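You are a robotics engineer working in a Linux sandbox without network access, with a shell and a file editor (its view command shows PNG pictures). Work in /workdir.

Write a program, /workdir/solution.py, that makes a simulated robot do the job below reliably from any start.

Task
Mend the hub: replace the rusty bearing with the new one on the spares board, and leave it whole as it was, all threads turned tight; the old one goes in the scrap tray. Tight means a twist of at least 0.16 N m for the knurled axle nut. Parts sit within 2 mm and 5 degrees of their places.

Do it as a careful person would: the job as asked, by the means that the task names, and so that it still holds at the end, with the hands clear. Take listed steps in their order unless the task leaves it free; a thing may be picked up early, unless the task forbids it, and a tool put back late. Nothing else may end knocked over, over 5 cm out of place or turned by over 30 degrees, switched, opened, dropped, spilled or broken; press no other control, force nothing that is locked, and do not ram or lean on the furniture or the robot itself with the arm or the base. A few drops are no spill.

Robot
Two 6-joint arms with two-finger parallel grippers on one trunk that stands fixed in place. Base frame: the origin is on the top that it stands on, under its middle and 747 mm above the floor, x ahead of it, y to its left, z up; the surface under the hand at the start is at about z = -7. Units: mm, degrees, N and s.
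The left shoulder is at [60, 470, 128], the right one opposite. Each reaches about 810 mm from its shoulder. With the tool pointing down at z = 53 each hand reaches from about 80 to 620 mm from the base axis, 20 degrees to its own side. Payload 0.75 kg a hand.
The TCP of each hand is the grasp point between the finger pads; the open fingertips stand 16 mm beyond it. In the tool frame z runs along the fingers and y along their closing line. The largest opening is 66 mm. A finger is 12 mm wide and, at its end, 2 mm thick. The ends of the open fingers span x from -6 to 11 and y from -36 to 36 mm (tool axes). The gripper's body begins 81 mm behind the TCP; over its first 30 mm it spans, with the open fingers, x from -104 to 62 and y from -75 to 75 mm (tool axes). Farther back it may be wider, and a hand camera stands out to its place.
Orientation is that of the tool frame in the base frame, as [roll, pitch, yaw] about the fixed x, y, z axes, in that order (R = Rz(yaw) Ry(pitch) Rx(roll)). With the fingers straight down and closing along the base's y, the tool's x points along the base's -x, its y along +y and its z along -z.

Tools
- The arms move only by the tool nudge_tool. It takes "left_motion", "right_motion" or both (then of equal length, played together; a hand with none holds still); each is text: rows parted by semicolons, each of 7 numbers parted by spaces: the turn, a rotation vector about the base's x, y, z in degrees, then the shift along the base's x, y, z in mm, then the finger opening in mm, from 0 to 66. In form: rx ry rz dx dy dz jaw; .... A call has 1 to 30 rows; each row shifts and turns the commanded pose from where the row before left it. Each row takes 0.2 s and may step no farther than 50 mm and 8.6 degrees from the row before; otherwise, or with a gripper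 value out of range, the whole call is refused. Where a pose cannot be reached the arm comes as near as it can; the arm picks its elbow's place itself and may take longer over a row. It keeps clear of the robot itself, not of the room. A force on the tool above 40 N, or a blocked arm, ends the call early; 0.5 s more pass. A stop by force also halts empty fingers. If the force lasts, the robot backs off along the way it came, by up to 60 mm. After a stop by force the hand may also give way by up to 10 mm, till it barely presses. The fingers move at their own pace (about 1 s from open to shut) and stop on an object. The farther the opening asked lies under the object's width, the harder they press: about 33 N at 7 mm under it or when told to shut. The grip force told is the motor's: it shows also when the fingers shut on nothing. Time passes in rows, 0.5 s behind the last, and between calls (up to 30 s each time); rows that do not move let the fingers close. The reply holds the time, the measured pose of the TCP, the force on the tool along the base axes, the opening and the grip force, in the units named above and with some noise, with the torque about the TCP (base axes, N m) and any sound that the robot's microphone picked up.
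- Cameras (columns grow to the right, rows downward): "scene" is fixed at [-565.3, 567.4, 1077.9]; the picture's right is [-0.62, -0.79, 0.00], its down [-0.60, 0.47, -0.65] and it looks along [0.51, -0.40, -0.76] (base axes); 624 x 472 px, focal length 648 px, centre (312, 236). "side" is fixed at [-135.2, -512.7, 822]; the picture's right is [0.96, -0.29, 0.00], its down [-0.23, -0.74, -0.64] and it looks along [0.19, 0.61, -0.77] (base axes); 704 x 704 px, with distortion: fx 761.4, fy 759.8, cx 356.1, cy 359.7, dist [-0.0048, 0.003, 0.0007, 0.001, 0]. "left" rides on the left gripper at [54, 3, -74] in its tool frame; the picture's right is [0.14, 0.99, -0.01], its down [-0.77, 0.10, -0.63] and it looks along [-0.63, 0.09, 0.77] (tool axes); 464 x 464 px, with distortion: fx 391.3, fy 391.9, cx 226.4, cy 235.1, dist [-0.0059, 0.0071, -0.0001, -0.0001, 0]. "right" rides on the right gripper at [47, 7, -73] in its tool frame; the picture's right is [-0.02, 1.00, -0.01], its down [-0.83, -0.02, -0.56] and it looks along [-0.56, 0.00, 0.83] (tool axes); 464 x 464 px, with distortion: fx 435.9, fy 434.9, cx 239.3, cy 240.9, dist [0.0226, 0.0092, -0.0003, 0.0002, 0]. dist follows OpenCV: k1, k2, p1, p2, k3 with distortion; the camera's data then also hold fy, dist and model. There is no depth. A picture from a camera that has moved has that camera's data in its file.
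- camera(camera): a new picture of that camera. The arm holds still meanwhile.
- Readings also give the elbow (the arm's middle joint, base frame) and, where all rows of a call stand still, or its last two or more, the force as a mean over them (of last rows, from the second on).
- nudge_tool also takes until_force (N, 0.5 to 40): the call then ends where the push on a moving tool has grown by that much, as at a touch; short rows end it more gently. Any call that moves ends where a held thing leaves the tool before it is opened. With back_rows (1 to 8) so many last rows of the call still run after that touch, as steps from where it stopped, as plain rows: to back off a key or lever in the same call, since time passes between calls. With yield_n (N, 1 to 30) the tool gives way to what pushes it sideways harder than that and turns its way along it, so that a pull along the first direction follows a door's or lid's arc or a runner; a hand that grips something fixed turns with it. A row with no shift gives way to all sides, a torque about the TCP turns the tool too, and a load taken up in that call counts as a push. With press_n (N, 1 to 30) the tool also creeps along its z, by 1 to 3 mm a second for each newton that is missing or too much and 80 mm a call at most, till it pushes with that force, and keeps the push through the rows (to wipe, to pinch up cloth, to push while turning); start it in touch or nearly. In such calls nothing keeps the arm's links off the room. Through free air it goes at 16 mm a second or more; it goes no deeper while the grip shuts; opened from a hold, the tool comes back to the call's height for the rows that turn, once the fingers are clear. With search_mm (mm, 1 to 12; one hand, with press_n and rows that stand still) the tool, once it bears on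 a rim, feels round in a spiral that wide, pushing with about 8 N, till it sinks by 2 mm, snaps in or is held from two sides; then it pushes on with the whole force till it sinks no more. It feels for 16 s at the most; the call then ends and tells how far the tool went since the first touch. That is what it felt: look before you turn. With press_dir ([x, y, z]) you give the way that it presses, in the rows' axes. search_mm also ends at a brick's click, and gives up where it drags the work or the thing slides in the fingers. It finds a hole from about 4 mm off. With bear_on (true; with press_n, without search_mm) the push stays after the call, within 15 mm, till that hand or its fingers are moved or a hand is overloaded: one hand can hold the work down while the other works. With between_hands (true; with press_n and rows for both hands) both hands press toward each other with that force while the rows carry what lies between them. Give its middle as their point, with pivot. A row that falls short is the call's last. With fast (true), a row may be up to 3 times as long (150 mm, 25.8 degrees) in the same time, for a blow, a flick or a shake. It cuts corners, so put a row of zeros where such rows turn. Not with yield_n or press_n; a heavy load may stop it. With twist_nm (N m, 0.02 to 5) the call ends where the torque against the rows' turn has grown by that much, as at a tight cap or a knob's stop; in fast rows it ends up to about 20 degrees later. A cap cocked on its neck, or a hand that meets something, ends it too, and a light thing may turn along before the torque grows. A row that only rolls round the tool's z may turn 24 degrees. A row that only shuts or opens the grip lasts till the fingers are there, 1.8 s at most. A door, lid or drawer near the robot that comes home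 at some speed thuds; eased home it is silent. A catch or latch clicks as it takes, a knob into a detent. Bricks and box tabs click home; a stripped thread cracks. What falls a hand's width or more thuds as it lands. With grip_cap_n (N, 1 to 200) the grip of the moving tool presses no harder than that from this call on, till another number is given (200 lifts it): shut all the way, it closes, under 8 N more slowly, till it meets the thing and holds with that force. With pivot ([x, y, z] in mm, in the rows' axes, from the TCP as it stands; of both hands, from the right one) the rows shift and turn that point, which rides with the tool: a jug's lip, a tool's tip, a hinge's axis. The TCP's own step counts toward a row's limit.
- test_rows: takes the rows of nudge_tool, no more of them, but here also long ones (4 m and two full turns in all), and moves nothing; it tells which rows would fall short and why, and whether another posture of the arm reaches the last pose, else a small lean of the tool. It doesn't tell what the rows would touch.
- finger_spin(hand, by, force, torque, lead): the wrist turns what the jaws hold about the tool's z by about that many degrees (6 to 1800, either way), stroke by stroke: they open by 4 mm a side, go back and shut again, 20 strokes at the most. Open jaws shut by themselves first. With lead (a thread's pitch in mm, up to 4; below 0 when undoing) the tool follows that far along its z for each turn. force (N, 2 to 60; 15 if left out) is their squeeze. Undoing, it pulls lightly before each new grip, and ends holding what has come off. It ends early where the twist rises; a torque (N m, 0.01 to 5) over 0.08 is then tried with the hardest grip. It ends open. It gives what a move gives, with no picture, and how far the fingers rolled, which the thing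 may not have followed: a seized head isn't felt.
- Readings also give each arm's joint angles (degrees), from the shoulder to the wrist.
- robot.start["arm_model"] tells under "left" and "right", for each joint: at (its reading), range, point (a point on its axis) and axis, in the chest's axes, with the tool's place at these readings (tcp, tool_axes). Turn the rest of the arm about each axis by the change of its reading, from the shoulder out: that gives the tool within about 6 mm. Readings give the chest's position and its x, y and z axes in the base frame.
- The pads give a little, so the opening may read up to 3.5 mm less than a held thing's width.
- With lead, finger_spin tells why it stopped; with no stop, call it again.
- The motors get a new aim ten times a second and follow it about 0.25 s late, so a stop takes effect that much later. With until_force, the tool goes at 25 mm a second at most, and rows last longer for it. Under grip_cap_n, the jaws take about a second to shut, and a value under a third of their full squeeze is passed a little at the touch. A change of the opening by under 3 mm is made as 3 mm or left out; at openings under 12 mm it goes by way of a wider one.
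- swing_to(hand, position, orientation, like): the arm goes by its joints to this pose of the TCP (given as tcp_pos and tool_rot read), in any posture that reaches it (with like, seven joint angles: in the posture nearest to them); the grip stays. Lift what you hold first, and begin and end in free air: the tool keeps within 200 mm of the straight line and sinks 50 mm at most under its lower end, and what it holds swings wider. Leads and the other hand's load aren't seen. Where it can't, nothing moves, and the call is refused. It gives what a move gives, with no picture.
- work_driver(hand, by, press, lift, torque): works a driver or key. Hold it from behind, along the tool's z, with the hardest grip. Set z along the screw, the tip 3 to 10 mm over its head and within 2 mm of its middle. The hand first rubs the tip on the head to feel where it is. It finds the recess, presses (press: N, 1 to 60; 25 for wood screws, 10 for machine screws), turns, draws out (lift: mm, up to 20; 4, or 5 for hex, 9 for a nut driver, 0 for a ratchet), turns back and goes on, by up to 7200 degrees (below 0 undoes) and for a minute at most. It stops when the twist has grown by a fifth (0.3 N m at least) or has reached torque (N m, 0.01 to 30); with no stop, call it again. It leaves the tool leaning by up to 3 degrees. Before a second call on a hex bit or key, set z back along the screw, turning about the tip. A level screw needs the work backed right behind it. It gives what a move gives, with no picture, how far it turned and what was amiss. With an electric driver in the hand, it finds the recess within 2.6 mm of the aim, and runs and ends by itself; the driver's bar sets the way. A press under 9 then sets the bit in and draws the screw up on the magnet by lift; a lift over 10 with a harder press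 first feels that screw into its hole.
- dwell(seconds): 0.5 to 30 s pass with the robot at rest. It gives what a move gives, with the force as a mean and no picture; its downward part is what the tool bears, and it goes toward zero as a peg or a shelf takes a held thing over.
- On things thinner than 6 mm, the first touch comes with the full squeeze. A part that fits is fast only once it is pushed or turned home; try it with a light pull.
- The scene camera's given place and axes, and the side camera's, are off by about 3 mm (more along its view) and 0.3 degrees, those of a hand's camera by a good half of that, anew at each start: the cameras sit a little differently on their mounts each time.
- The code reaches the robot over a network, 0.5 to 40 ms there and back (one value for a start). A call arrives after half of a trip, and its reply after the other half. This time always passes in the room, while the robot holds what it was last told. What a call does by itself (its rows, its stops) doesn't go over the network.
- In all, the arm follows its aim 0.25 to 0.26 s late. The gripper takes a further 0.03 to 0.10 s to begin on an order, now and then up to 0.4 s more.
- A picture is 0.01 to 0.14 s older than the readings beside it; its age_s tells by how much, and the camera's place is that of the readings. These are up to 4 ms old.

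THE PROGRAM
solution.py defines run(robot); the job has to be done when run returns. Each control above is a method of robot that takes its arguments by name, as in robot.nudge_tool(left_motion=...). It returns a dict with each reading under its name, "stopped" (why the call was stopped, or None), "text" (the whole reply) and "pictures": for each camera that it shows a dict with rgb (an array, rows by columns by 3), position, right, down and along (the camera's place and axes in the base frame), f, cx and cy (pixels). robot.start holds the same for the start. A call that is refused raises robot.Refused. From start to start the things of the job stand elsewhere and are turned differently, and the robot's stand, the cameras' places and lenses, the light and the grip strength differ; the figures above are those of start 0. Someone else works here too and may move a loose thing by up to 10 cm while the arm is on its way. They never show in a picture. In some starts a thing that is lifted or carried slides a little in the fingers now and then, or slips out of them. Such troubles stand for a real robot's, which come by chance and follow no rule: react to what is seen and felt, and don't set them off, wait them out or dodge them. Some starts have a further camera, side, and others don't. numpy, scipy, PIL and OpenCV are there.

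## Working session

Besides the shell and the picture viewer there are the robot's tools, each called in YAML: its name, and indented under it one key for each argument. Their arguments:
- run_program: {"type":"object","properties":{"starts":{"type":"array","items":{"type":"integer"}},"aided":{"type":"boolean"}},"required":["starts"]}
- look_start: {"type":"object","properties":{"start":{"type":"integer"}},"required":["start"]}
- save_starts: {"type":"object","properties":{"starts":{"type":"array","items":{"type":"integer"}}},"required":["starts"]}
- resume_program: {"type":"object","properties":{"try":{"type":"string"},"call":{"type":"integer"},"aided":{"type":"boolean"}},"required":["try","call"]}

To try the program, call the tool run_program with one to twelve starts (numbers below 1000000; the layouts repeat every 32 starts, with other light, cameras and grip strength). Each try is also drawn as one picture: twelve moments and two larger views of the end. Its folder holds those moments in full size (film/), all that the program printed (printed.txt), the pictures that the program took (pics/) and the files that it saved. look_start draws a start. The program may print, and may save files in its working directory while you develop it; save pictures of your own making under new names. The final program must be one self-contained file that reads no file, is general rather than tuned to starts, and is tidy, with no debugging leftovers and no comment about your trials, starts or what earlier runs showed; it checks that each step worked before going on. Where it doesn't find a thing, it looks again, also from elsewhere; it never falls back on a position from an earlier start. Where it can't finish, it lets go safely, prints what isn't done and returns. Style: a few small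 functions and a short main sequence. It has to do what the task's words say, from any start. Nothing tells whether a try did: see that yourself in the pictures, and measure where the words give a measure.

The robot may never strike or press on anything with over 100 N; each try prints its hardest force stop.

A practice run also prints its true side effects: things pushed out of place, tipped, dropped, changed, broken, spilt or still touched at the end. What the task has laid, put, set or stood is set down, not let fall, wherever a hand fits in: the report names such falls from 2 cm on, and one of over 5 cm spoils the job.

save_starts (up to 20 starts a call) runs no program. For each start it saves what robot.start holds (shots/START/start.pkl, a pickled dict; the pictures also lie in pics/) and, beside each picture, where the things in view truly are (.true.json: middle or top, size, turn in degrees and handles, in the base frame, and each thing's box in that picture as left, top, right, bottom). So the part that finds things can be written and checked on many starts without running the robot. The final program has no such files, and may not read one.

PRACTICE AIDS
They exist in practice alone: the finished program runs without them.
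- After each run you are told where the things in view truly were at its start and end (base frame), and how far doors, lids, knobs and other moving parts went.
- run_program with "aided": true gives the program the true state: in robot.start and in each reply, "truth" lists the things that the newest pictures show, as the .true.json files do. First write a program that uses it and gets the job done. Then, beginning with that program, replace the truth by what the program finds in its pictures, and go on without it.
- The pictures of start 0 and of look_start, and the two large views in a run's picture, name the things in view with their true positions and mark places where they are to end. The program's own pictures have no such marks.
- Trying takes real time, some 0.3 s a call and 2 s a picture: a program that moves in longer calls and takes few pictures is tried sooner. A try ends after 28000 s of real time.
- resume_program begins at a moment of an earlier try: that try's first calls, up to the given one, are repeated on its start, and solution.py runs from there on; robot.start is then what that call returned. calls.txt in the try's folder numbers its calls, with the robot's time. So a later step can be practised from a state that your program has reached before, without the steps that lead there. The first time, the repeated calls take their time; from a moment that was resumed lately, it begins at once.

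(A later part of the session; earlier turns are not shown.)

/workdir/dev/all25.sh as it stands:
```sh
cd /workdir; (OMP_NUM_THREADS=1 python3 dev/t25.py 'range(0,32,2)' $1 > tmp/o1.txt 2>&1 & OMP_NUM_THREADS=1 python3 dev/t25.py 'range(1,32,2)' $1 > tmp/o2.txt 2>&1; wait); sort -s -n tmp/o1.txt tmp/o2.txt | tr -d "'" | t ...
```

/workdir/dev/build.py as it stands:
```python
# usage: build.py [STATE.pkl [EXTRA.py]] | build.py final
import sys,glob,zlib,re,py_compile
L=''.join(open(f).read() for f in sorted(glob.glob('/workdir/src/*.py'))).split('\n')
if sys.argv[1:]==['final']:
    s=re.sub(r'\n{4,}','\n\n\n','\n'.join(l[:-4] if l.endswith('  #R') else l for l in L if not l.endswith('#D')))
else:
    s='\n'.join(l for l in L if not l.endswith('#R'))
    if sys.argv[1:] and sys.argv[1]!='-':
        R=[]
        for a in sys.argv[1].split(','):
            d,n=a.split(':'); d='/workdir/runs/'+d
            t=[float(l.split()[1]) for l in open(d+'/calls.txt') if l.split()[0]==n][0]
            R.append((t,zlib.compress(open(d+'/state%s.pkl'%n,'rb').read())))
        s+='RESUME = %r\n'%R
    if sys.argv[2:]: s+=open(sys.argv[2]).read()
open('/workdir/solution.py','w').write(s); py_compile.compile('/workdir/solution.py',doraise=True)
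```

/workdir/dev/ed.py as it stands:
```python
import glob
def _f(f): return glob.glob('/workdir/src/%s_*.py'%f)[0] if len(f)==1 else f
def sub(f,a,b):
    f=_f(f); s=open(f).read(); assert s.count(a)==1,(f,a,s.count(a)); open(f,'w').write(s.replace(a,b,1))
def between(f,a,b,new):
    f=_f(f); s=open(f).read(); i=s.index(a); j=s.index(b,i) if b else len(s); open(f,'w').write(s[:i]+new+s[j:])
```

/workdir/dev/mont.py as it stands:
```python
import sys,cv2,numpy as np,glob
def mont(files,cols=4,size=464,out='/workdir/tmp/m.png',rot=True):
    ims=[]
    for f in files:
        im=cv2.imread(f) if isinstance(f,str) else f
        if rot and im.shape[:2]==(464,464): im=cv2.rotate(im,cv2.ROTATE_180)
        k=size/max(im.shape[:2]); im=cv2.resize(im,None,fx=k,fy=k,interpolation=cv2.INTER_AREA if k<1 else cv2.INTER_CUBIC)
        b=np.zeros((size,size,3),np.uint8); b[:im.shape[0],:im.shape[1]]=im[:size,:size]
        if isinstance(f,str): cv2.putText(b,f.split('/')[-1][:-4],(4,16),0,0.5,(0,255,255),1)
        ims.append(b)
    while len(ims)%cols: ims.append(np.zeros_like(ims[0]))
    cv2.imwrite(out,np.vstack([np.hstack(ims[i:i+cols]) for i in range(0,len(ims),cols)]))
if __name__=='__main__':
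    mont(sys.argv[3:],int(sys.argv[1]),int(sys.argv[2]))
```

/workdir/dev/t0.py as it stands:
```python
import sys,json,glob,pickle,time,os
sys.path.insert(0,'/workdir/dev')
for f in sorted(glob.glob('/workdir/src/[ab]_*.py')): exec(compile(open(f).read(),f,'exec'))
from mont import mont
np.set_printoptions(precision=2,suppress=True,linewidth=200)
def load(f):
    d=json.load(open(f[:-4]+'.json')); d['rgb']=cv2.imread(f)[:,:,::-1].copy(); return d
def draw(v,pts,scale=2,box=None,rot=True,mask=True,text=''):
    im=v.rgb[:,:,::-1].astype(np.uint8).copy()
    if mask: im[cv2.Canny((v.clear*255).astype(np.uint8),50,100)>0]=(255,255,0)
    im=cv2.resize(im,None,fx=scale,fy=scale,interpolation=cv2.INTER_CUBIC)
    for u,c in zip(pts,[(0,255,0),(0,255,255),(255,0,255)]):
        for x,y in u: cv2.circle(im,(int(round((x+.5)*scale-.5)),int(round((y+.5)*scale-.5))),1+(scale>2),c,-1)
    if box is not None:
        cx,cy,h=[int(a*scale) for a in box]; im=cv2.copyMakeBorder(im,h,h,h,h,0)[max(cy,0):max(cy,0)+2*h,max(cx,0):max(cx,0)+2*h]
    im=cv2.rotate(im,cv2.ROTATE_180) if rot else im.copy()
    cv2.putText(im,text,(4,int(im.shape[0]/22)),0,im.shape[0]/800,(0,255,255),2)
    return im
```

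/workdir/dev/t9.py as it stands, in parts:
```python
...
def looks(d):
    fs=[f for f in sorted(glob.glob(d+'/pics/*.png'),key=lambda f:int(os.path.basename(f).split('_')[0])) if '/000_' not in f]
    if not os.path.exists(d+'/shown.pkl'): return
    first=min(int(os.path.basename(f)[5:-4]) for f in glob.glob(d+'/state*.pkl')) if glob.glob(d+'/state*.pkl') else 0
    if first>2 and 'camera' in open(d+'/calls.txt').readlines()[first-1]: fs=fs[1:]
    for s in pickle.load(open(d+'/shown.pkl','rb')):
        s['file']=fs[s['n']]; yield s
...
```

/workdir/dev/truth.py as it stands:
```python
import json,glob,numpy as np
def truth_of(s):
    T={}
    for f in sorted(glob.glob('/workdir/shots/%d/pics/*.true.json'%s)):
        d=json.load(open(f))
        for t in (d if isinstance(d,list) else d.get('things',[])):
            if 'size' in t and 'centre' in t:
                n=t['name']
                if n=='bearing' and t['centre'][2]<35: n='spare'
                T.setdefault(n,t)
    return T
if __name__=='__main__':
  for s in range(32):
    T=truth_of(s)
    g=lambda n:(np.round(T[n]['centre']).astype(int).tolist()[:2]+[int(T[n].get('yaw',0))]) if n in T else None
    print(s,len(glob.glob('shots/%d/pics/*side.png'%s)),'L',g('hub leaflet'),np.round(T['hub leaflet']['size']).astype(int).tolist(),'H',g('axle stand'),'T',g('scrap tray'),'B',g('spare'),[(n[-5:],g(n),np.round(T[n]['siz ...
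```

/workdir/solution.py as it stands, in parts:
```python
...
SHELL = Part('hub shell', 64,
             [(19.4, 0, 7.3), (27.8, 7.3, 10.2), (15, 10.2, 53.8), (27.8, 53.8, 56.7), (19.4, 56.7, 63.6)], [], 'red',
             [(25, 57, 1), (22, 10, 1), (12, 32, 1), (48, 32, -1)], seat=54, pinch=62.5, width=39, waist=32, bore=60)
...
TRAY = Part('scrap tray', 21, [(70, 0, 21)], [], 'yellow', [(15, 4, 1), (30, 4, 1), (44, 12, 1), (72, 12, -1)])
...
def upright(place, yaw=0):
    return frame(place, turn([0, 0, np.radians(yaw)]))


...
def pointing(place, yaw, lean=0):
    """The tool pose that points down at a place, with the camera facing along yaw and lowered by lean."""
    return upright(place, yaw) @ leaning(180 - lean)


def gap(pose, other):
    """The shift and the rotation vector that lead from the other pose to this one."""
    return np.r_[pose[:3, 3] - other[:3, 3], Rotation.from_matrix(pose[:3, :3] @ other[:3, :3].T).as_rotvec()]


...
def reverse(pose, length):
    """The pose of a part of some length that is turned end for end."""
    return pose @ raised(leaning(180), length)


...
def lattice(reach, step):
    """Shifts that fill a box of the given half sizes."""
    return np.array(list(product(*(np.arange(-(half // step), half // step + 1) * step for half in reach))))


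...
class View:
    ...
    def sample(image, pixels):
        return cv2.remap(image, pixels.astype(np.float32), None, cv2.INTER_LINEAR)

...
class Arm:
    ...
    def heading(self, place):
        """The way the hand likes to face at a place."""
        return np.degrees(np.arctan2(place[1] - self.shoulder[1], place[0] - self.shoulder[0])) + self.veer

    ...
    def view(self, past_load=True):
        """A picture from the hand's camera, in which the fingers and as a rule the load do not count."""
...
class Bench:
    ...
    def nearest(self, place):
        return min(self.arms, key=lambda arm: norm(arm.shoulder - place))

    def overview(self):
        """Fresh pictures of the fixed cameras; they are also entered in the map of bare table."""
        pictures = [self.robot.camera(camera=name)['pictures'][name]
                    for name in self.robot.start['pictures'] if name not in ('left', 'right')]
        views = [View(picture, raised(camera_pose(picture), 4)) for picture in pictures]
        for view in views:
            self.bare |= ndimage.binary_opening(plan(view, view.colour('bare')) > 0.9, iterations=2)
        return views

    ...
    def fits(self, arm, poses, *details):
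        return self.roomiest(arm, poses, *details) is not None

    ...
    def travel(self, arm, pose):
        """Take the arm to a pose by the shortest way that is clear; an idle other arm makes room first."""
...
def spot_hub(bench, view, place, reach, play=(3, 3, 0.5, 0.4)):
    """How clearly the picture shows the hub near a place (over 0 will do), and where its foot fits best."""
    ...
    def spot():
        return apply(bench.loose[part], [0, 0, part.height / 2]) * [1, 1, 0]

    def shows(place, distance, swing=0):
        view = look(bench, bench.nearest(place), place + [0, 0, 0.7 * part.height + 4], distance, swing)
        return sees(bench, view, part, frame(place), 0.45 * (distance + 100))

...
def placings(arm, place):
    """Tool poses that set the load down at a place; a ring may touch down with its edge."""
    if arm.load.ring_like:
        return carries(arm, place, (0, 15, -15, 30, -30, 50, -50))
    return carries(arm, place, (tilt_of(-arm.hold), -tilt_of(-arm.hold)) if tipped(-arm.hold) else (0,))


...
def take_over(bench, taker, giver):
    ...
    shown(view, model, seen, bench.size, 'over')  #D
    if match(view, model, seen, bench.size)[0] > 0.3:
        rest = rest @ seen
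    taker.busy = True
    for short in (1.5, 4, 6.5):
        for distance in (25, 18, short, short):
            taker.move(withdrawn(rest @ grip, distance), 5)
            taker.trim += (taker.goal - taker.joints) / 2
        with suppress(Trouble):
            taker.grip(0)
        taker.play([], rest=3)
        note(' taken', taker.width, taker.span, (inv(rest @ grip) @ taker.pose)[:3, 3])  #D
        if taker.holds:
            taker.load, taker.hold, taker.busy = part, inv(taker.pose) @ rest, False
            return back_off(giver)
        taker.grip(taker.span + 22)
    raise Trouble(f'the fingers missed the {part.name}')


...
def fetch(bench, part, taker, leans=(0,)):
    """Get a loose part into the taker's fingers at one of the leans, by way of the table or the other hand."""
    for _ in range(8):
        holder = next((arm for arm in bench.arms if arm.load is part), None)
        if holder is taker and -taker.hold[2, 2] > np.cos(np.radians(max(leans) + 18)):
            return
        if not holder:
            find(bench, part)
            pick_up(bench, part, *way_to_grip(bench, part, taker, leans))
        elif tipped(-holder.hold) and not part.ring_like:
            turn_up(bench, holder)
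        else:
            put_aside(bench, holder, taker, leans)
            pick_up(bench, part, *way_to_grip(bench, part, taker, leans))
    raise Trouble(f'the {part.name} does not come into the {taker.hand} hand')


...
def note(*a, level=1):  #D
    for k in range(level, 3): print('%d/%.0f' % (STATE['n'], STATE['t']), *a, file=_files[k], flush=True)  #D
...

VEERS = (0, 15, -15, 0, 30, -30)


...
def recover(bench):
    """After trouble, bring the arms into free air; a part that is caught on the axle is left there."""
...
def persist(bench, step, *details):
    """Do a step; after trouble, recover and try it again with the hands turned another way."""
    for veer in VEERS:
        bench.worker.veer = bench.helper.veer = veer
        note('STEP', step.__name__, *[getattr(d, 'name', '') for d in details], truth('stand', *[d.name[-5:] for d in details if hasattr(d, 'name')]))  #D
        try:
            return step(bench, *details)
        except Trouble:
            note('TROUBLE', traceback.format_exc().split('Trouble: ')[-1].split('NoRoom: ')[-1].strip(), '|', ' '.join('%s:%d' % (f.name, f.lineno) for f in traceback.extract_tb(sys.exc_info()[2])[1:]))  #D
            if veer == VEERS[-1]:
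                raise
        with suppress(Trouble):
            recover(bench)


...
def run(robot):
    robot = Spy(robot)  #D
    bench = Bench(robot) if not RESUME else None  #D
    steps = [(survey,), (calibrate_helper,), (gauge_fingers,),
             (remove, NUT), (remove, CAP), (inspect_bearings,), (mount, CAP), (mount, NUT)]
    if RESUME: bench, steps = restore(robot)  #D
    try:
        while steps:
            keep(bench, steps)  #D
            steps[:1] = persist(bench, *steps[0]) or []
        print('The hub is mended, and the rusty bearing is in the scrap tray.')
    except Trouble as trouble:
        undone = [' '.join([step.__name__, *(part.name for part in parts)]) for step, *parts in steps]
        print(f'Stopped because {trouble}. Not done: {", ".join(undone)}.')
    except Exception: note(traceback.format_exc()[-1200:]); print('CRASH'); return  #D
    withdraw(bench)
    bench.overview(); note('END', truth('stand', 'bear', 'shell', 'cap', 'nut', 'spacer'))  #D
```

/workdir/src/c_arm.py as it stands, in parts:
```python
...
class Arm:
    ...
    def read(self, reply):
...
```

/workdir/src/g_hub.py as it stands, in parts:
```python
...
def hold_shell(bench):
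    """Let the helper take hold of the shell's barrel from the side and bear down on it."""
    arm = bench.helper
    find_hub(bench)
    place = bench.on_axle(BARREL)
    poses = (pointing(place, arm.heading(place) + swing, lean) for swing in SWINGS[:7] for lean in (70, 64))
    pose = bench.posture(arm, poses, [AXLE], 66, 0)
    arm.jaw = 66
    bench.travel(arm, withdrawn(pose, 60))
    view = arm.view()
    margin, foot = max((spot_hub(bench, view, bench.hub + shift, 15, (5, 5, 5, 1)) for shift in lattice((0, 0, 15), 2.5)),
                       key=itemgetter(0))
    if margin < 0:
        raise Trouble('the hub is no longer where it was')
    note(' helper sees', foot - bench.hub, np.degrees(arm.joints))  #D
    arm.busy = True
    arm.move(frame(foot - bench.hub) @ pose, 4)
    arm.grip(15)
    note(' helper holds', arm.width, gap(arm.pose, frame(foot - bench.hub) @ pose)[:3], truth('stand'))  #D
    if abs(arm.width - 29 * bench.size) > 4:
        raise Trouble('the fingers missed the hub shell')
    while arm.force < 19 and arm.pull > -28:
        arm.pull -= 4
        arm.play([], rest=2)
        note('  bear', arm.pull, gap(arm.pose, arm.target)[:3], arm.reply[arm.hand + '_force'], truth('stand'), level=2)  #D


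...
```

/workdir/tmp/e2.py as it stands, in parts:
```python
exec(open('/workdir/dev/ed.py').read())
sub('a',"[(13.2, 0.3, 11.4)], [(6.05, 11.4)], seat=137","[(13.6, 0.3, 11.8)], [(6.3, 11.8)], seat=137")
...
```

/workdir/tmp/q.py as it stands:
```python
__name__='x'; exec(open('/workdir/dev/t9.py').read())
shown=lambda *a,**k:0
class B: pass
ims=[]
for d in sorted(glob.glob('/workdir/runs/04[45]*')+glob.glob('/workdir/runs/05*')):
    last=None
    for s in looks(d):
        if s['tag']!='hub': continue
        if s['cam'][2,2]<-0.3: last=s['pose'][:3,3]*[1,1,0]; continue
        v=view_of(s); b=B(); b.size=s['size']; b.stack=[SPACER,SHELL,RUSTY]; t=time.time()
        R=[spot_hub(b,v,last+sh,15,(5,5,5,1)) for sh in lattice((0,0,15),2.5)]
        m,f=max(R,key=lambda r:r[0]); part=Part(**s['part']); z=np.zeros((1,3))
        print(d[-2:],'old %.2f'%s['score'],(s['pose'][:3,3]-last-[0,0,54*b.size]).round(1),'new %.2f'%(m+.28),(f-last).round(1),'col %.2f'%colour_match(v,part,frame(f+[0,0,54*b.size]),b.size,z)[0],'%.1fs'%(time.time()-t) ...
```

```bash
cd /workdir; sed -i "1s#\$#; exec(open('/workdir/dev/sim.py').read())#" tmp/q.py; python3 tmp/q.py
```

```text
49 old 0.41 [-0.7  1.2 -1.5] new 0.41 [-5.7 -1.9  0.5] col 0.61 2.1s
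45 old 0.38 [-0.8 -3.3  0.2] new 0.46 [0.1 2.3 1.9] col 0.66 2.0s
54 old 0.55 [-0.7  1.9 -0.7] new 0.55 [-0.8  1.7 -0.7] col 0.69 2.2s
55 old 0.47 [ 1.  -0.3  0.1] new 0.48 [1.5 0.2 0.1] col 0.71 2.1s
59 old 0.33 [ 2.2  3.8 -0.2] new 0.42 [ 0.7 -3.5 -1.8] col 0.72 2.1s
33 old 0.37 [2.9 9.1 0. ] new 0.55 [ 2.  -0.1 -2.3] col 0.70 2.2s
38 old 0.46 [-3.1 -2.7 -1.2] new 0.46 [-3.5  0.8 -1.9] col 0.74 2.3s
44 old 0.55 [-0.3  0.8 -0.4] new 0.55 [-0.6  0.7 -0.4] col 0.71 2.2s
42 old 0.51 [-0.8  4.2  0.2] new 0.55 [0.4 0.1 1.5] col 0.70 2.0s
47 old 0.35 [-3.3 -4.  -0.2] new 0.48 [-0.9  4.6  2.3] col 0.67 2.0s
50 old 0.23 [  2.4 -16.4  -0.2] new 0.44 [-1.5  0.8 -5.1] col 0.71 1.9s
50 old 0.16 [-7.4  9.3  0.1] new 0.38 [-5.3  3.2 -4.7] col 0.81 2.3s
50 old 0.23 [  1.5 -17.2  -0.3] new 0.44 [ 1.5  1.1 -5.4] col 0.71 2.2s
50 old 0.23 [  2.2 -17.   -0.3] new 0.44 [-1.3  0.6 -5.3] col 0.72 2.4s
50 old 0.23 [  3.9 -15.6   0.1] new 0.43 [-3.4  0.9 -4.7] col 0.74 2.4s
50 old 0.26 [  0.5 -17.6  -0. ] new 0.45 [ 3.3  0.3 -5.2] col 0.70 2.5s
51 old 0.45 [-0.6  0.6 -0.1] new 0.46 [ 0.1 -0.4 -0. ] col 0.76 2.1s
52 old 0.37 [ 0.6 -4.  -0.4] new 0.50 [-0.8  3.6 -2.2] col 0.74 2.1s
58 old 0.42 [ 1.4  1.6 -0.6] new 0.42 [ 1.6  0.9 -0.6] col 0.72 2.1s
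62 old 0.46 [-1.8 -0.8  1. ] new 0.52 [-2.   1.1  1.6] col 0.64 2.2s
```

```bash
cd /workdir; sed -i 's/    if margin < 0:/    if margin < -0.05:/' src/g_hub.py; cat > tmp/q.py <<'E'
__name__='x'; exec(open('/workdir/dev/t9.py').read())
for d in sorted(glob.glob('/workdir/runs/04[0-6]*')+glob.glob('/workdir/runs/05*')):
    L=open(d+'/all.txt').read().split('\n') if os.path.exists(d+'/all.txt') else []
    first={int(L[i+1].split(' p')[-1]) for i,l in enumerate(L[:-1]) if ' grasp ' in l and 'see hand' in L[i+1]}
    o=['%s p%d %s'%(s['part']['name'][-6:],s['n'],s['slid'].round(1)) for s in looks(d) if s['tag']=='hand' and s['n'] not in first and (norm(s['slid'][:3])>2 or norm(s['slid'][3:])>3)]
    o+=['OUT %s'%next(x for x in L[i::-1] if ' grasp ' in x or ' nut ' in x).split()[2:4] for i,l in enumerate(L) if 'left the tool' in l]
    if o: print(d[14:],int(d.split('start')[1])%32,*o,sep=' | ')
E
python3 tmp/q.py
```

```text
040_start22 | 22 | OUT ['12.2', '[158.26']
040_start24 | 24 | le nut p31 [-1.  -0.1  1.8  0.1  0.5 -0. ] | OUT ['hub', 'shell']
040_start25 | 25 | r tube p42 [-2.3  0.1  0.8  0.  -1.7  0. ]
040_start27 | 27 | st cap p36 [ 1.   0.2 -1.7  0.2  1.2 -0. ]
040_start4 | 4 | OUT ['1.2', '[']
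040_start5 | 5 | r tube p41 [ 0.7 -0.2 -2.1  0.1 -0.1 -0. ] | OUT ['rusty', 'bearing']
040_start7 | 7 | le nut p28 [-0.3 -0.4  2.1  0.1 -0.  -0. ] | r tube p41 [-1.7 -0.   1.4 -0.  -0.6 -0. ]
040_start8 | 8 | le nut p30 [-1.2 -0.3  1.9  0.3  0.4  0. ]
044_start49 | 17 | le nut p28 [-0.8 -0.1  2.   0.   0.6  0. ]
045_start39 | 7 | OUT ['rusty', 'bearing']
045_start41 | 9 | r tube p42 [-2.2 -0.   0.4 -0.1 -1.3  0. ]
045_start45 | 13 | earing p46 [ 2.  -0.3  0.5  0.4  0.7 -0.4]
045_start5 | 5 | OUT ['hub', 'shell']
045_start59 | 27 | st cap p61 [ 1.3  0.5  2.  -0.4  0.9 -0. ]
046_start5 | 5 |  shell p6 [ 4.4  0.9  2.8 -0.5  2.3 -0.4] | r tube p10 [-1.7  0.1  1.1  0.  -0.4 -0. ] | OUT ['hub', 'shell']
050_start35 | 3 | le nut p29 [-1.8  0.1  1.7 -0.1  0.2  0. ]
050_start38 | 6 | earing p57 [-0.1 -0.   2.9  0.5  1.4 -0. ] | OUT ['dust', 'cap']
050_start44 | 12 | earing p43 [ 0.8  0.   2.2 -0.   0.6  0. ]
052_start42 | 10 | earing p22 [ 0.6  0.   4.  -0.2 -0.3  0. ]
053_start46 | 14 | OUT ['2.1', '[123.72']
054_start51 | 19 | le nut p61 [-0.3  0.2  2.1 -0.1  1.4  0. ]
054_start58 | 26 | le nut p30 [-1.4  0.   1.8  0.5  0.7 -0. ]
054_start60 | 28 | OUT ['hub', 'shell'] | OUT ['hub', 'shell']
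```

```bash
cd /workdir; cp -r src tmp/src_054; python3 dev/build.py final; wc -l solution.py; awk 'length>120{print FNR": "length": "$0}' solution.py; python3 - <<'E'
import ast,re,collections
s=open('/workdir/solution.py').read(); t=ast.parse(s)
c=collections.Counter(re.findall(r'\w+',s))
for n in ast.walk(t):
    if isinstance(n,(ast.FunctionDef,ast.ClassDef)) and c[n.name]<2: print('unused',n.name)
    if isinstance(n,ast.FunctionDef):
        st={x.id for x in ast.walk(n) if isinstance(x,ast.Name) and isinstance(x.ctx,ast.Store)}|{a.arg for a in n.args.args}
        ld={x.id for x in ast.walk(n) if isinstance(x,ast.Name) and isinstance(x.ctx,ast.Load)}
        if st-ld-{'_'}: print('unused local',n.name,st-ld)
        if n.end_lineno-n.lineno>24: print('long',n.name,n.end_lineno-n.lineno+1)
    if isinstance(n,ast.Name) and n.id.isupper() and c[n.id]<2: print('unused',n.id)
print(sum(isinstance(n,ast.FunctionDef) for n in ast.walk(t)),'functions')
E
python3 -m pyflakes solution.py 2>&1 | head -5
```

```text
1608 solution.py
81: 121: RUSTY = replace(BEARING, name='rusty bearing', colour='rust', patches=[(9, 10, 1), (14, 10, 1), (24, 10, -1)], pinch=6.5)
224: 123:         return (self.sample(self.grain, pixels) * np.c_[x * x - y * y, 2 * x * y]).sum(2) * self.sample(self.clear, pixels)
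860: 121:     near, far = sorted((pose, reverse(pose, SHELL.height * bench.size)), key=lambda each: norm(gap(each, view.pose)[:3]))
892: 121:             if shows(guess, distance) and (norm(spot() - guess) < 25 or shows(spot(), 80, 40) or shows(spot(), 80, -40)):
1168: 125:     bench.travel(giver, pointing(place, giver.heading(place) - giver.veer, 45 if z < 0.3 else 90) @ upright([0, 0, 0], roll))
1213: 126:     arm = next((arm for arm in bench.arms if arm.load is part and bench.fits(arm, placings(arm, place), [TRAY], 66, 120, 12)),
1264: 122:     margin, foot = max((spot_hub(bench, view, bench.hub + shift, 15, (5, 5, 5, 1)) for shift in lattice((0, 0, 15), 2.5)),
long likeliest_pose 26
long take_over 27
long play 27
152 functions
python3.13: No module named pyflakes
```

```bash
cd /workdir; cat > tmp/p.py <<'E'
exec(open('/workdir/dev/ed.py').read())
sub('a',"""colour='rust', patches=[(9, 10, 1), (14, 10, 1), (24, 10, -1)], pinch=6.5)""","""colour='rust', pinch=6.5,
                patches=[(9, 10, 1), (14, 10, 1), (24, 10, -1)])""")
sub('b',"""        return (self.sample(self.grain, pixels) * np.c_[x * x - y * y, 2 * x * y]).sum(2) * self.sample(self.clear, pixels)
""","""        agreement = (self.sample(self.grain, pixels) * np.c_[x * x - y * y, 2 * x * y]).sum(2)
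        return agreement * self.sample(self.clear, pixels)
""")
sub('e',"""    near, far = sorted((pose, reverse(pose, SHELL.height * bench.size)), key=lambda each: norm(gap(each, view.pose)[:3]))
""","""    ends = pose, reverse(pose, SHELL.height * bench.size)
    near, far = sorted(ends, key=lambda each: norm(gap(each, view.pose)[:3]))
""")
sub('e',"""            if shows(guess, distance) and (norm(spot() - guess) < 25 or shows(spot(), 80, 40) or shows(spot(), 80, -40)):
                return
""","""            if shows(guess, distance):
                if norm(spot() - guess) < 25 or shows(spot(), 80, 40) or shows(spot(), 80, -40):
                    return
""")
sub('f',"""    bench.travel(giver, pointing(place, giver.heading(place) - giver.veer, 45 if z < 0.3 else 90) @ upright([0, 0, 0], roll))
""","""    offer = pointing(place, giver.heading(place) - giver.veer, 45 if z < 0.3 else 90)
    bench.travel(giver, offer @ upright([0, 0, 0], roll))
""")
sub('f',"""    arm = next((arm for arm in bench.arms if arm.load is part and bench.fits(arm, placings(arm, place), [TRAY], 66, 120, 12)),
               bench.nearest(place))
""","""    arm = bench.holder(part)
    if not arm or not bench.fits(arm, placings(arm, place), [TRAY], 66, 120, 12):
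        arm = bench.nearest(place)
""")
sub('f',"""next((arm for arm in bench.arms if arm.load is part), None)""","bench.holder(part)")
sub('d',"""    def overview(self):""","""    def holder(self, part):
        return next((arm for arm in self.arms if arm.load is part), None)

    def overview(self):""")
sub('g',"""    margin, foot = max((spot_hub(bench, view, bench.hub + shift, 15, (5, 5, 5, 1)) for shift in lattice((0, 0, 15), 2.5)),
                       key=itemgetter(0))
""","""    spotted = (spot_hub(bench, view, bench.hub + shift, 15, (5, 5, 5, 1)) for shift in lattice((0, 0, 15), 2.5))
    margin, foot = max(spotted, key=itemgetter(0))
""")
sub('z',"VEERS = (0, 15, -15, 0, 30, -30)\n","""VEERS = (0, 15, -15, 0, 30, -30)                # how the hands are turned in each attempt at a step
FAULTS = (Trouble, ValueError, cv2.error)       # a picture that cannot be evaluated is trouble too
""")
sub('z',"""        except Trouble:
            note(""","""        except FAULTS:
            note(""")
sub('z',"""        with suppress(Trouble):
            recover(bench)
""","""        with suppress(*FAULTS):
            recover(bench)
""")
sub('z',"""    with suppress(Trouble):
        recover(bench)
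    for arm in bench.arms:
        with suppress(Trouble):""","""    with suppress(*FAULTS):
        recover(bench)
    for arm in bench.arms:
        with suppress(*FAULTS):""")
sub('z',"except Trouble as trouble","except FAULTS as trouble")
E
python3 tmp/p.py; python3 dev/build.py; bash dev/all25.sh | grep -E 'FAIL|Error'; python3 dev/build.py final; awk 'length>120' solution.py; grep -n -E 'note\(|shown\(|TRUTH|pickle|heard|open\(' solution.py; tail -18 solution.py; md5sum solution.py
```

```text
ValueError: too many values to unpack (expected 2)
ValueError: too many values to unpack (expected 2)
            if arm.load:
                put_aside(bench, arm, arm)
            if not arm.busy:
                bench.rest(arm)


def run(robot):
    bench = Bench(robot)
    steps = [(survey,), (calibrate_helper,), (gauge_fingers,),
             (remove, NUT), (remove, CAP), (inspect_bearings,), (mount, CAP), (mount, NUT)]
    try:
        while steps:
            steps[:1] = persist(bench, *steps[0]) or []
        print('The hub is mended, and the rusty bearing is in the scrap tray.')
    except FAULTS as trouble:
        undone = [' '.join([step.__name__, *(part.name for part in parts)]) for step, *parts in steps]
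        print(f'Stopped because {trouble}. Not done: {", ".join(undone)}.')
    withdraw(bench)
09724c12c790c7cbb55a7bd40e6b24ee  solution.py
```

run_program:
  starts: [101,103,105,109,113,114,118,119,121,123]

```text
start 101: the program ran to its end; ended at 1246 s after 1006 calls; force stops 0; side effects: none; picture: runs/055_start101/film.png
truly, at the start (base frame, mm): axle stand middle [147.0, 40.0, 75.0], turned -103.0 degrees; bearing middle [12.0, -276.0, 3.0], turned -176.0 degrees; hub shell middle [147.0, 40.0, 87.0], turned -103.0 degrees; bearing middle [147.0, 40.0, 121.0], turned -103.0 degrees; dust cap middle [147.0, 40.0, 132.0], turned -103.0 degrees; knurled axle nut middle [147.0, 40.0, 147.0], turned -178.0 degrees; scrap tray top [88.0, 210.0, 2.0], turned 89.0 degrees; orange t-shirt middle [448.0, 411.0, 30.0], its own corners (two of the hem, then the upper outer ends) [[451.0, 498.0, 0.0], [453.0, 418.0, 0.0], [341.0, 385.0, -1.0], [532.0, 452.0, -1.0]], the middle of its top edge [402.0, 329.0, 0.0], 21% lying open; scrap tray middle [88.0, 210.0, 9.0], turned -91.0 degrees; hub leaflet middle [389.0, 37.0, 131.0], turned -88.0 degrees; spares board middle [65.0, -305.0, 2.0], turned -42.0 degrees
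truly, at the end (base frame, mm): axle stand middle [147.0, 40.0, 75.0], turned -103.0 degrees; bearing middle [148.0, 40.0, 53.0], turned 126.0 degrees; hub shell middle [148.0, 40.0, 87.0], turned -32.0 degrees; bearing middle [148.0, 40.0, 121.0], turned -32.0 degrees; dust cap middle [147.0, 40.0, 132.0], turned -103.0 degrees; knurled axle nut middle [147.0, 40.0, 146.0], turned -141.0 degrees; rusty bearing middle [88.0, 205.0, 7.0], turned -67.0 degrees; scrap tray top [85.0, 205.0, 2.0], turned 89.0 degrees; orange t-shirt middle [448.0, 411.0, 30.0], its own corners (two of the hem, then the upper outer ends) [[451.0, 498.0, 0.0], [453.0, 418.0, 0.0], [341.0, 385.0, -1.0], [532.0, 452.0, -1.0]], the middle of its top edge [402.0, 329.0, 0.0], 21% lying open; spares board middle [65.0, -305.0, 2.0], turned -42.0 degrees
The hub is mended, and the rusty bearing is in the scrap tray.

start 103: the program ran to its end; ended at 1229 s after 986 calls; force stops 0; side effects: none; picture: runs/055_start103/film.png
truly, at the start (base frame, mm): axle stand middle [118.0, 0.0, 67.0], turned -81.0 degrees; bearing middle [81.0, -286.0, -1.0], turned -135.0 degrees; hub shell middle [118.0, 0.0, 78.0], turned -81.0 degrees; bearing middle [118.0, 0.0, 111.0], turned -81.0 degrees; dust cap middle [118.0, 0.0, 122.0], turned -81.0 degrees; knurled axle nut middle [118.0, 0.0, 136.0], turned 151.0 degrees; scrap tray top [34.0, 216.0, -2.0], turned 80.0 degrees; orange t-shirt middle [289.0, 510.0, 26.0], its own corners (two of the hem, then the upper outer ends) [[264.0, 593.0, -5.0], [292.0, 519.0, -5.0], [198.0, 450.0, -5.0], [355.0, 576.0, -5.0]], the middle of its top edge [273.0, 418.0, -4.0], 21% lying open; hub leaflet middle [349.0, 53.0, 126.0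], turned -101.0 degrees; spares board middle [159.0, -197.0, -2.0], turned -51.0 degrees
truly, at the end (base frame, mm): axle stand middle [118.0, 0.0, 67.0], turned -81.0 degrees; bearing middle [118.0, 0.0, 46.0], turned 7.0 degrees; hub shell middle [118.0, 0.0, 78.0], turned -80.0 degrees; bearing middle [118.0, 0.0, 111.0], turned -80.0 degrees; dust cap middle [118.0, 0.0, 122.0], turned -82.0 degrees; knurled axle nut middle [118.0, 0.0, 135.0], turned -10.0 degrees; rusty bearing middle [31.0, 213.0, 3.0], turned -54.0 degrees; scrap tray top [30.0, 213.0, -2.0], turned 80.0 degrees; orange t-shirt middle [289.0, 510.0, 26.0], its own corners (two of the hem, then the upper outer ends) [[264.0, 593.0, -5.0], [292.0, 519.0, -5.0], [198.0, 450.0, -5.0], [355.0, 576.0, -5.0]], the middle of its top edge [273.0, 418.0, -4.0], 21% lying open; spares board middle [159.0, -197.0, -2.0], turned -51.0 degrees; hub leaflet middle [349.0, 53.0, 126.0], turned -101.0 degrees
The hub is mended, and the rusty bearing is in the scrap tray.

start 105: the program ran to its end; ended at 1188 s after 958 calls; force stops 0; side effects: none; picture: runs/055_start105/film.png
truly, at the start (base frame, mm): axle stand middle [167.0, 61.0, 75.0], turned -94.0 degrees; bearing middle [40.0, -294.0, 1.0], turned 20.0 degrees; hub shell middle [167.0, 61.0, 87.0], turned -94.0 degrees; bearing middle [167.0, 61.0, 122.0], turned -94.0 degrees; dust cap middle [167.0, 61.0, 134.0], turned -94.0 degrees; knurled axle nut middle [167.0, 61.0, 150.0], turned 16.0 degrees; scrap tray top [90.0, 253.0, 0.0], turned 66.0 degrees; orange t-shirt middle [376.0, 450.0, 28.0], its own corners (two of the hem, then the upper outer ends) [[365.0, 536.0, -2.0], [381.0, 458.0, -2.0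], [276.0, 406.0, -3.0], [452.0, 504.0, -3.0]], the middle of its top edge [345.0, 361.0, -2.0], 21% lying open; spares board middle [115.0, -250.0, 0.0], turned -59.0 degrees; scrap tray middle [90.0, 253.0, 7.0], turned -114.0 degrees
truly, at the end (base frame, mm): axle stand middle [167.0, 61.0, 75.0], turned -94.0 degrees; bearing middle [167.0, 61.0, 52.0], turned -176.0 degrees; hub shell middle [167.0, 61.0, 87.0], turned -93.0 degrees; bearing middle [167.0, 61.0, 122.0], turned -93.0 degrees; dust cap middle [167.0, 61.0, 134.0], turned -98.0 degrees; knurled axle nut middle [167.0, 61.0, 148.0], turned 35.0 degrees; rusty bearing middle [74.0, 267.0, 5.0], turned -15.0 degrees; scrap tray top [89.0, 254.0, 0.0], turned 66.0 degrees; orange t-shirt middle [376.0, 450.0, 28.0], its own corners (two of the hem, then the upper outer ends) [[365.0, 536.0, -2.0], [381.0, 458.0, -2.0], [276.0, 406.0, -3.0], [452.0, 504.0, -3.0]], the middle of its top edge [345.0, 361.0, -2.0], 21% lying open; spares board middle [115.0, -250.0, 0.0], turned -59.0 degrees; scrap tray middle [89.0, 254.0, 7.0], turned -114.0 degrees; hub leaflet middle [378.0, -42.0, 129.0], turned -91.0 degrees
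The hub is mended, and the rusty bearing is in the scrap tray.

start 109: the program ran to its end; ended at 915 s after 724 calls; force stops 0; side effects: none; picture: runs/055_start109/film.png
truly, at the start (base frame, mm): axle stand middle [132.0, 46.0, 72.0], turned -53.0 degrees; bearing middle [132.0, 46.0, 51.0], turned -53.0 degrees; hub shell middle [132.0, 46.0, 84.0], turned -53.0 degrees; bearing middle [209.0, -228.0, 10.0], turned -138.0 degrees; dust cap middle [132.0, 46.0, 130.0], turned -53.0 degrees; knurled axle nut middle [132.0, 46.0, 146.0], turned 165.0 degrees; rusty bearing middle [132.0, 46.0, 118.0], turned -53.0 degrees; scrap tray top [144.0, 214.0, 0.0], turned 94.0 degrees; hub leaflet middle [494.0, 27.0, 129.0], turned -93.0 degrees; scrap tray middle [144.0, 214.0, 7.0], turned -86.0 degrees; spares board middle [193.0, -223.0, 1.0], turned -77.0 degrees; orange t-shirt middle [412.0, 505.0, 29.0], its own corners (two of the hem, then the upper outer ends) [[386.0, 587.0, -2.0], [415.0, 513.0, -2.0], [321.0, 444.0, -3.0], [478.0, 571.0, -3.0]], the middle of its top edge [396.0, 412.0, -2.0], 21% lying open
truly, at the end (base frame, mm): axle stand middle [132.0, 46.0, 72.0], turned -53.0 degrees; bearing middle [132.0, 46.0, 51.0], turned -48.0 degrees; hub shell middle [132.0, 46.0, 84.0], turned -49.0 degrees; bearing middle [132.0, 46.0, 118.0], turned -110.0 degrees; dust cap middle [132.0, 46.0, 130.0], turned -49.0 degrees; knurled axle nut middle [132.0, 46.0, 143.0], turned -20.0 degrees; rusty bearing middle [141.0, 213.0, 5.0], turned -74.0 degrees; scrap tray top [144.0, 214.0, 0.0], turned 94.0 degrees; orange t-shirt middle [412.0, 505.0, 29.0], its own corners (two of the hem, then the upper outer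 ends) [[386.0, 587.0, -2.0], [415.0, 513.0, -2.0], [321.0, 444.0, -3.0], [478.0, 571.0, -3.0]], the middle of its top edge [396.0, 412.0, -2.0], 21% lying open; spares board middle [195.0, -223.0, 1.0], turned -77.0 degrees; scrap tray middle [144.0, 214.0, 7.0], turned -86.0 degrees
The hub is mended, and the rusty bearing is in the scrap tray.

start 113: the program ran to its end; ended at 626 s after 438 calls; force stops 0; side effects: none; picture: runs/055_start113/film.png
truly, at the start (base frame, mm): axle stand middle [69.0, -148.0, 70.0], turned -99.0 degrees; hub shell middle [69.0, -148.0, 81.0], turned -99.0 degrees; bearing middle [181.0, -376.0, 11.0], turned -157.0 degrees; dust cap middle [69.0, -148.0, 123.0], turned -99.0 degrees; knurled axle nut middle [69.0, -148.0, 138.0], turned 126.0 degrees; rusty bearing middle [69.0, -148.0, 112.0], turned -99.0 degrees; scrap tray top [193.0, 142.0, 3.0], turned 77.0 degrees; spares board middle [156.0, -331.0, 3.0], turned -106.0 degrees; orange t-shirt middle [488.0, 369.0, 32.0], its own corners (two of the hem, then the upper outer ends) [[483.0, 456.0, 1.0], [493.0, 377.0, 1.0], [385.0, 333.0, 0.0], [568.0, 418.0, 0.0]], the middle of its top edge [450.0, 283.0, 1.0], 21% lying open; hub leaflet middle [463.0, -96.0, 132.0], turned -104.0 degrees
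truly, at the end (base frame, mm): axle stand middle [69.0, -148.0, 70.0], turned -99.0 degrees; bearing middle [69.0, -147.0, 50.0], turned -97.0 degrees; hub shell middle [69.0, -147.0, 81.0], turned -97.0 degrees; bearing middle [181.0, -376.0, 11.0], turned -157.0 degrees; dust cap middle [193.0, -89.0, 6.0], turned -115.0 degrees; knurled axle nut middle [195.0, -190.0, 5.0], turned 134.0 degrees; rusty bearing middle [197.0, 141.0, 8.0], turned -32.0 degrees; scrap tray top [195.0, 139.0, 3.0], turned 76.0 degrees; orange t-shirt middle [488.0, 369.0, 32.0], its own corners (two of the hem, then the upper outer ends) [[483.0, 456.0, 1.0], [493.0, 377.0, 1.0], [385.0, 333.0, 0.0], [568.0, 418.0, 0.0]], the middle of its top edge [450.0, 283.0, 1.0], 21% lying open; spares board middle [156.0, -331.0, 3.0], turned -106.0 degrees; hub leaflet middle [463.0, -96.0, 132.0], turned -104.0 degrees; scrap tray middle [195.0, 139.0, 10.0], turned -104.0 degrees
Stopped because the right arm has no room or reach. Not done: mount new bearing, mount dust cap, mount axle nut.

start 114: the program ran to its end; ended at 982 s after 765 calls; force stops 0; side effects: none; picture: runs/055_start114/film.png
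truly, at the start (base frame, mm): axle stand middle [142.0, -26.0, 75.0], turned -19.0 degrees; hub shell middle [142.0, -26.0, 87.0], turned -19.0 degrees; bearing middle [90.0, -344.0, 4.0], turned -6.0 degrees; dust cap middle [142.0, -26.0, 133.0], turned -19.0 degrees; knurled axle nut middle [142.0, -26.0, 146.0], turned -19.0 degrees; rusty bearing middle [142.0, -26.0, 121.0], turned -19.0 degrees; scrap tray top [176.0, 177.0, 2.0], turned 75.0 degrees; hub leaflet middle [425.0, -151.0, 131.0], turned -96.0 degrees; scrap tray middle [176.0, 177.0, 9.0], turned -105.0 degrees; spares board middle [151.0, -310.0, 2.0], turned -112.0 degrees; orange t-shirt middle [516.0, 343.0, 31.0], its own corners (two of the hem, then the upper outer ends) [[517.0, 430.0, 0.0], [522.0, 350.0, 0.0], [411.0, 314.0, 0.0], [599.0, 386.0, 0.0]], the middle of its top edge [473.0, 260.0, 1.0], 21% lying open
truly, at the end (base frame, mm): axle stand middle [142.0, -26.0, 75.0], turned -19.0 degrees; bearing middle [142.0, -26.0, 53.0], turned -20.0 degrees; hub shell middle [142.0, -26.0, 87.0], turned -14.0 degrees; bearing middle [142.0, -26.0, 121.0], turned -3.0 degrees; dust cap middle [142.0, -26.0, 133.0], turned -21.0 degrees; knurled axle nut middle [142.0, -26.0, 146.0], turned -51.0 degrees; rusty bearing middle [173.0, 179.0, 8.0], turned 75.0 degrees; scrap tray top [176.0, 177.0, 2.0], turned 75.0 degrees; orange t-shirt middle [516.0, 343.0, 31.0], its own corners (two of the hem, then the upper outer ends) [[517.0, 430.0, 0.0], [522.0, 350.0, 0.0], [411.0, 314.0, 0.0], [599.0, 386.0, 0.0]], the middle of its top edge [473.0, 260.0, 1.0], 21% lying open; hub leaflet middle [425.0, -151.0, 131.0], turned -96.0 degrees; spares board middle [158.0, -309.0, 2.0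], turned -111.0 degrees; scrap tray middle [176.0, 177.0, 9.0], turned -105.0 degrees
The hub is mended, and the rusty bearing is in the scrap tray.

start 118: the program ran to its end; ended at 983 s after 763 calls; force stops 0; side effects: none; picture: runs/055_start118/film.png
truly, at the start (base frame, mm): axle stand middle [139.0, -29.0, 65.0], turned -69.0 degrees; hub shell middle [139.0, -29.0, 76.0], turned -69.0 degrees; bearing middle [108.0, -203.0, 5.0], turned -136.0 degrees; dust cap middle [139.0, -29.0, 120.0], turned -69.0 degrees; knurled axle nut middle [139.0, -29.0, 135.0], turned 154.0 degrees; rusty bearing middle [139.0, -29.0, 109.0], turned -69.0 degrees; scrap tray top [10.0, 292.0, -3.0], turned 87.0 degrees; hub leaflet middle [407.0, 96.0, 125.0], turned -73.0 degrees; spares board middle [129.0, -226.0, -3.0], turned -103.0 degrees; scrap tray middle [10.0, 292.0, 3.0], turned -93.0 degrees
truly, at the end (base frame, mm): axle stand middle [143.0, -31.0, 65.0], turned -72.0 degrees; hub shell middle [142.0, -31.0, 76.0], turned -76.0 degrees; bearing middle [143.0, -31.0, 109.0], turned -137.0 degrees; dust cap middle [143.0, -31.0, 120.0], turned -69.0 degrees; knurled axle nut middle [143.0, -31.0, 133.0], turned 45.0 degrees; rusty bearing middle [22.0, 290.0, 2.0], turned -173.0 degrees; scrap tray top [10.0, 292.0, -3.0], turned 87.0 degrees; orange t-shirt middle [291.0, 549.0, 25.0], its own corners (two of the hem, then the upper outer ends) [[259.0, 629.0, -6.0], [293.0, 558.0, -6.0], [205.0, 481.0, -6.0], [352.0, 620.0, -6.0]], the middle of its top edge [282.0, 455.0, -5.0], 21% lying open; hub leaflet middle [407.0, 96.0, 125.0], turned -73.0 degrees; spares board middle [129.0, -226.0, -3.0], turned -102.0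 degrees
The hub is mended, and the rusty bearing is in the scrap tray.

start 119: the program ran to its end; ended at 1167 s after 879 calls; force stops 0; side effects: none; picture: runs/055_start119/film.png
truly, at the start (base frame, mm): axle stand middle [180.0, 53.0, 72.0], turned -103.0 degrees; hub shell middle [180.0, 53.0, 83.0], turned -103.0 degrees; bearing middle [81.0, -230.0, 9.0], turned -107.0 degrees; dust cap middle [180.0, 53.0, 129.0], turned -103.0 degrees; knurled axle nut middle [180.0, 53.0, 142.0], turned -103.0 degrees; rusty bearing middle [180.0, 53.0, 117.0], turned -103.0 degrees; scrap tray top [124.0, 203.0, 0.0], turned 84.0 degrees; hub leaflet middle [430.0, -61.0, 129.0], turned -88.0 degrees; scrap tray middle [124.0, 203.0, 7.0], turned -96.0 degrees; spares board middle [91.0, -259.0, 0.0], turned -74.0 degrees; orange t-shirt middle [495.0, 435.0, 29.0], its own corners (two of the hem, then the upper outer ends) [[495.0, 522.0, -2.0], [501.0, 443.0, -2.0], [390.0, 404.0, -2.0], [577.0, 479.0, -2.0]], the middle of its top edge [453.0, 351.0, -1.0], 21% lying open
truly, at the end (base frame, mm): axle stand middle [180.0, 53.0, 72.0], turned -103.0 degrees; spacer tube middle [180.0, 53.0, 84.0], turned -103.0 degrees; hub shell middle [180.0, 53.0, 83.0], turned -104.0 degrees; bearing middle [180.0, 53.0, 117.0], turned 1.0 degrees; dust cap middle [180.0, 54.0, 129.0], turned -102.0 degrees; knurled axle nut middle [180.0, 53.0, 142.0], turned 54.0 degrees; rusty bearing middle [112.0, 206.0, 5.0], turned -114.0 degrees; scrap tray top [124.0, 203.0, 0.0], turned 84.0 degrees; orange t-shirt middle [495.0, 435.0, 29.0], its own corners (two of the hem, then the upper outer ends) [[495.0, 522.0, -2.0], [501.0, 443.0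, -2.0], [390.0, 404.0, -2.0], [577.0, 479.0, -2.0]], the middle of its top edge [453.0, 351.0, -1.0], 21% lying open; spares board middle [90.0, -259.0, 0.0], turned -74.0 degrees; scrap tray middle [124.0, 203.0, 7.0], turned -96.0 degrees; hub leaflet middle [430.0, -61.0, 129.0], turned -88.0 degrees
The hub is mended, and the rusty bearing is in the scrap tray.

start 121: the program ran to its end; ended at 1246 s after 989 calls; force stops 0; side effects: none; picture: runs/055_start121/film.png
truly, at the start (base frame, mm): axle stand middle [171.0, -46.0, 71.0], turned 86.0 degrees; bearing middle [76.0, 322.0, 3.0], turned 116.0 degrees; hub shell middle [171.0, -46.0, 82.0], turned 86.0 degrees; bearing middle [171.0, -46.0, 115.0], turned 86.0 degrees; dust cap middle [171.0, -46.0, 126.0], turned 86.0 degrees; knurled axle nut middle [171.0, -46.0, 139.0], turned 86.0 degrees; scrap tray top [14.0, -199.0, 1.0], turned -116.0 degrees; spares board middle [150.0, 245.0, 2.0], turned 83.0 degrees
truly, at the end (base frame, mm): axle stand middle [171.0, -46.0, 71.0], turned 86.0 degrees; bearing middle [172.0, -46.0, 50.0], turned -125.0 degrees; hub shell middle [171.0, -46.0, 82.0], turned 86.0 degrees; bearing middle [171.0, -46.0, 115.0], turned 86.0 degrees; dust cap middle [171.0, -46.0, 126.0], turned 83.0 degrees; knurled axle nut middle [171.0, -46.0, 139.0], turned 57.0 degrees; rusty bearing middle [22.0, -201.0, 6.0], turned 147.0 degrees; scrap tray top [10.0, -203.0, 1.0], turned -116.0 degrees; spares board middle [150.0, 245.0, 2.0], turned 83.0 degrees
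The hub is mended, and the rusty bearing is in the scrap tray.

start 123: the program ran to its end; ended at 1221 s after 655 calls; force stops 0; side effects: none; picture: runs/055_start123/film.png
truly, at the start (base frame, mm): axle stand middle [191.0, 0.0, 61.0], turned -109.0 degrees; hub shell middle [191.0, 0.0, 71.0], turned -109.0 degrees; bearing middle [213.0, -192.0, 0.0], turned 22.0 degrees; dust cap middle [191.0, 0.0, 113.0], turned -109.0 degrees; knurled axle nut middle [191.0, 0.0, 126.0], turned -109.0 degrees; rusty bearing middle [191.0, 0.0, 103.0], turned -109.0 degrees; scrap tray top [86.0, 216.0, -5.0], turned 113.0 degrees; hub leaflet middle [401.0, 118.0, 123.0], turned -71.0 degrees; spares board middle [205.0, -241.0, -6.0], turned -112.0 degrees; scrap tray middle [86.0, 216.0, 2.0], turned -67.0 degrees; orange t-shirt middle [330.0, 524.0, 23.0], its own corners (two of the hem, then the upper outer ends) [[304.0, 606.0, -8.0], [333.0, 532.0, -8.0], [239.0, 463.0, -8.0], [395.0, 590.0, -8.0]], the middle of its top edge [314.0, 431.0, -7.0], 21% lying open
truly, at the end (base frame, mm): axle stand middle [191.0, 0.0, 61.0], turned -109.0 degrees; spacer tube middle [191.0, 0.0, 72.0], turned -100.0 degrees; hub shell middle [191.0, 0.0, 71.0], turned -97.0 degrees; bearing middle [213.0, -192.0, 0.0], turned 22.0 degrees; dust cap middle [125.0, -125.0, -3.0], turned -83.0 degrees; knurled axle nut middle [258.0, -116.0, -4.0], turned 96.0 degrees; rusty bearing middle [89.0, 224.0, -1.0], turned -149.0 degrees; scrap tray top [89.0, 220.0, -5.0], turned 113.0 degrees; orange t-shirt middle [330.0, 524.0, 23.0], its own corners (two of the hem, then the upper outer ends) [[304.0, 606.0, -8.0], [333.0, 532.0, -8.0], [239.0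, 463.0, -8.0], [395.0, 590.0, -8.0]], the middle of its top edge [314.0, 431.0, -7.0], 21% lying open; spares board middle [205.0, -241.0, -6.0], turned -112.0 degrees; hub leaflet middle [401.0, 118.0, 123.0], turned -71.0 degrees; scrap tray middle [89.0, 220.0, 2.0], turned -67.0 degrees
Stopped because the new bearing is not to be seen. Not done: mount new bearing, mount dust cap, mount axle nut.
```

```bash
cd /workdir; cp solution.py tmp/final_055.py; grep -n 'spot_hub' dev/sim.py dev/t25.py | cut -c1-200; python3 dev/build.py
```

```text
dev/t25.py:16:Arm.holds=True; sees=sees_hub=lambda *a:True; check_load=twist_out=enter=press_home=screw_down=lambda *a:None; height_on_axle=lambda *a:0; spot_hub=lambda b,*a:b.hub
```

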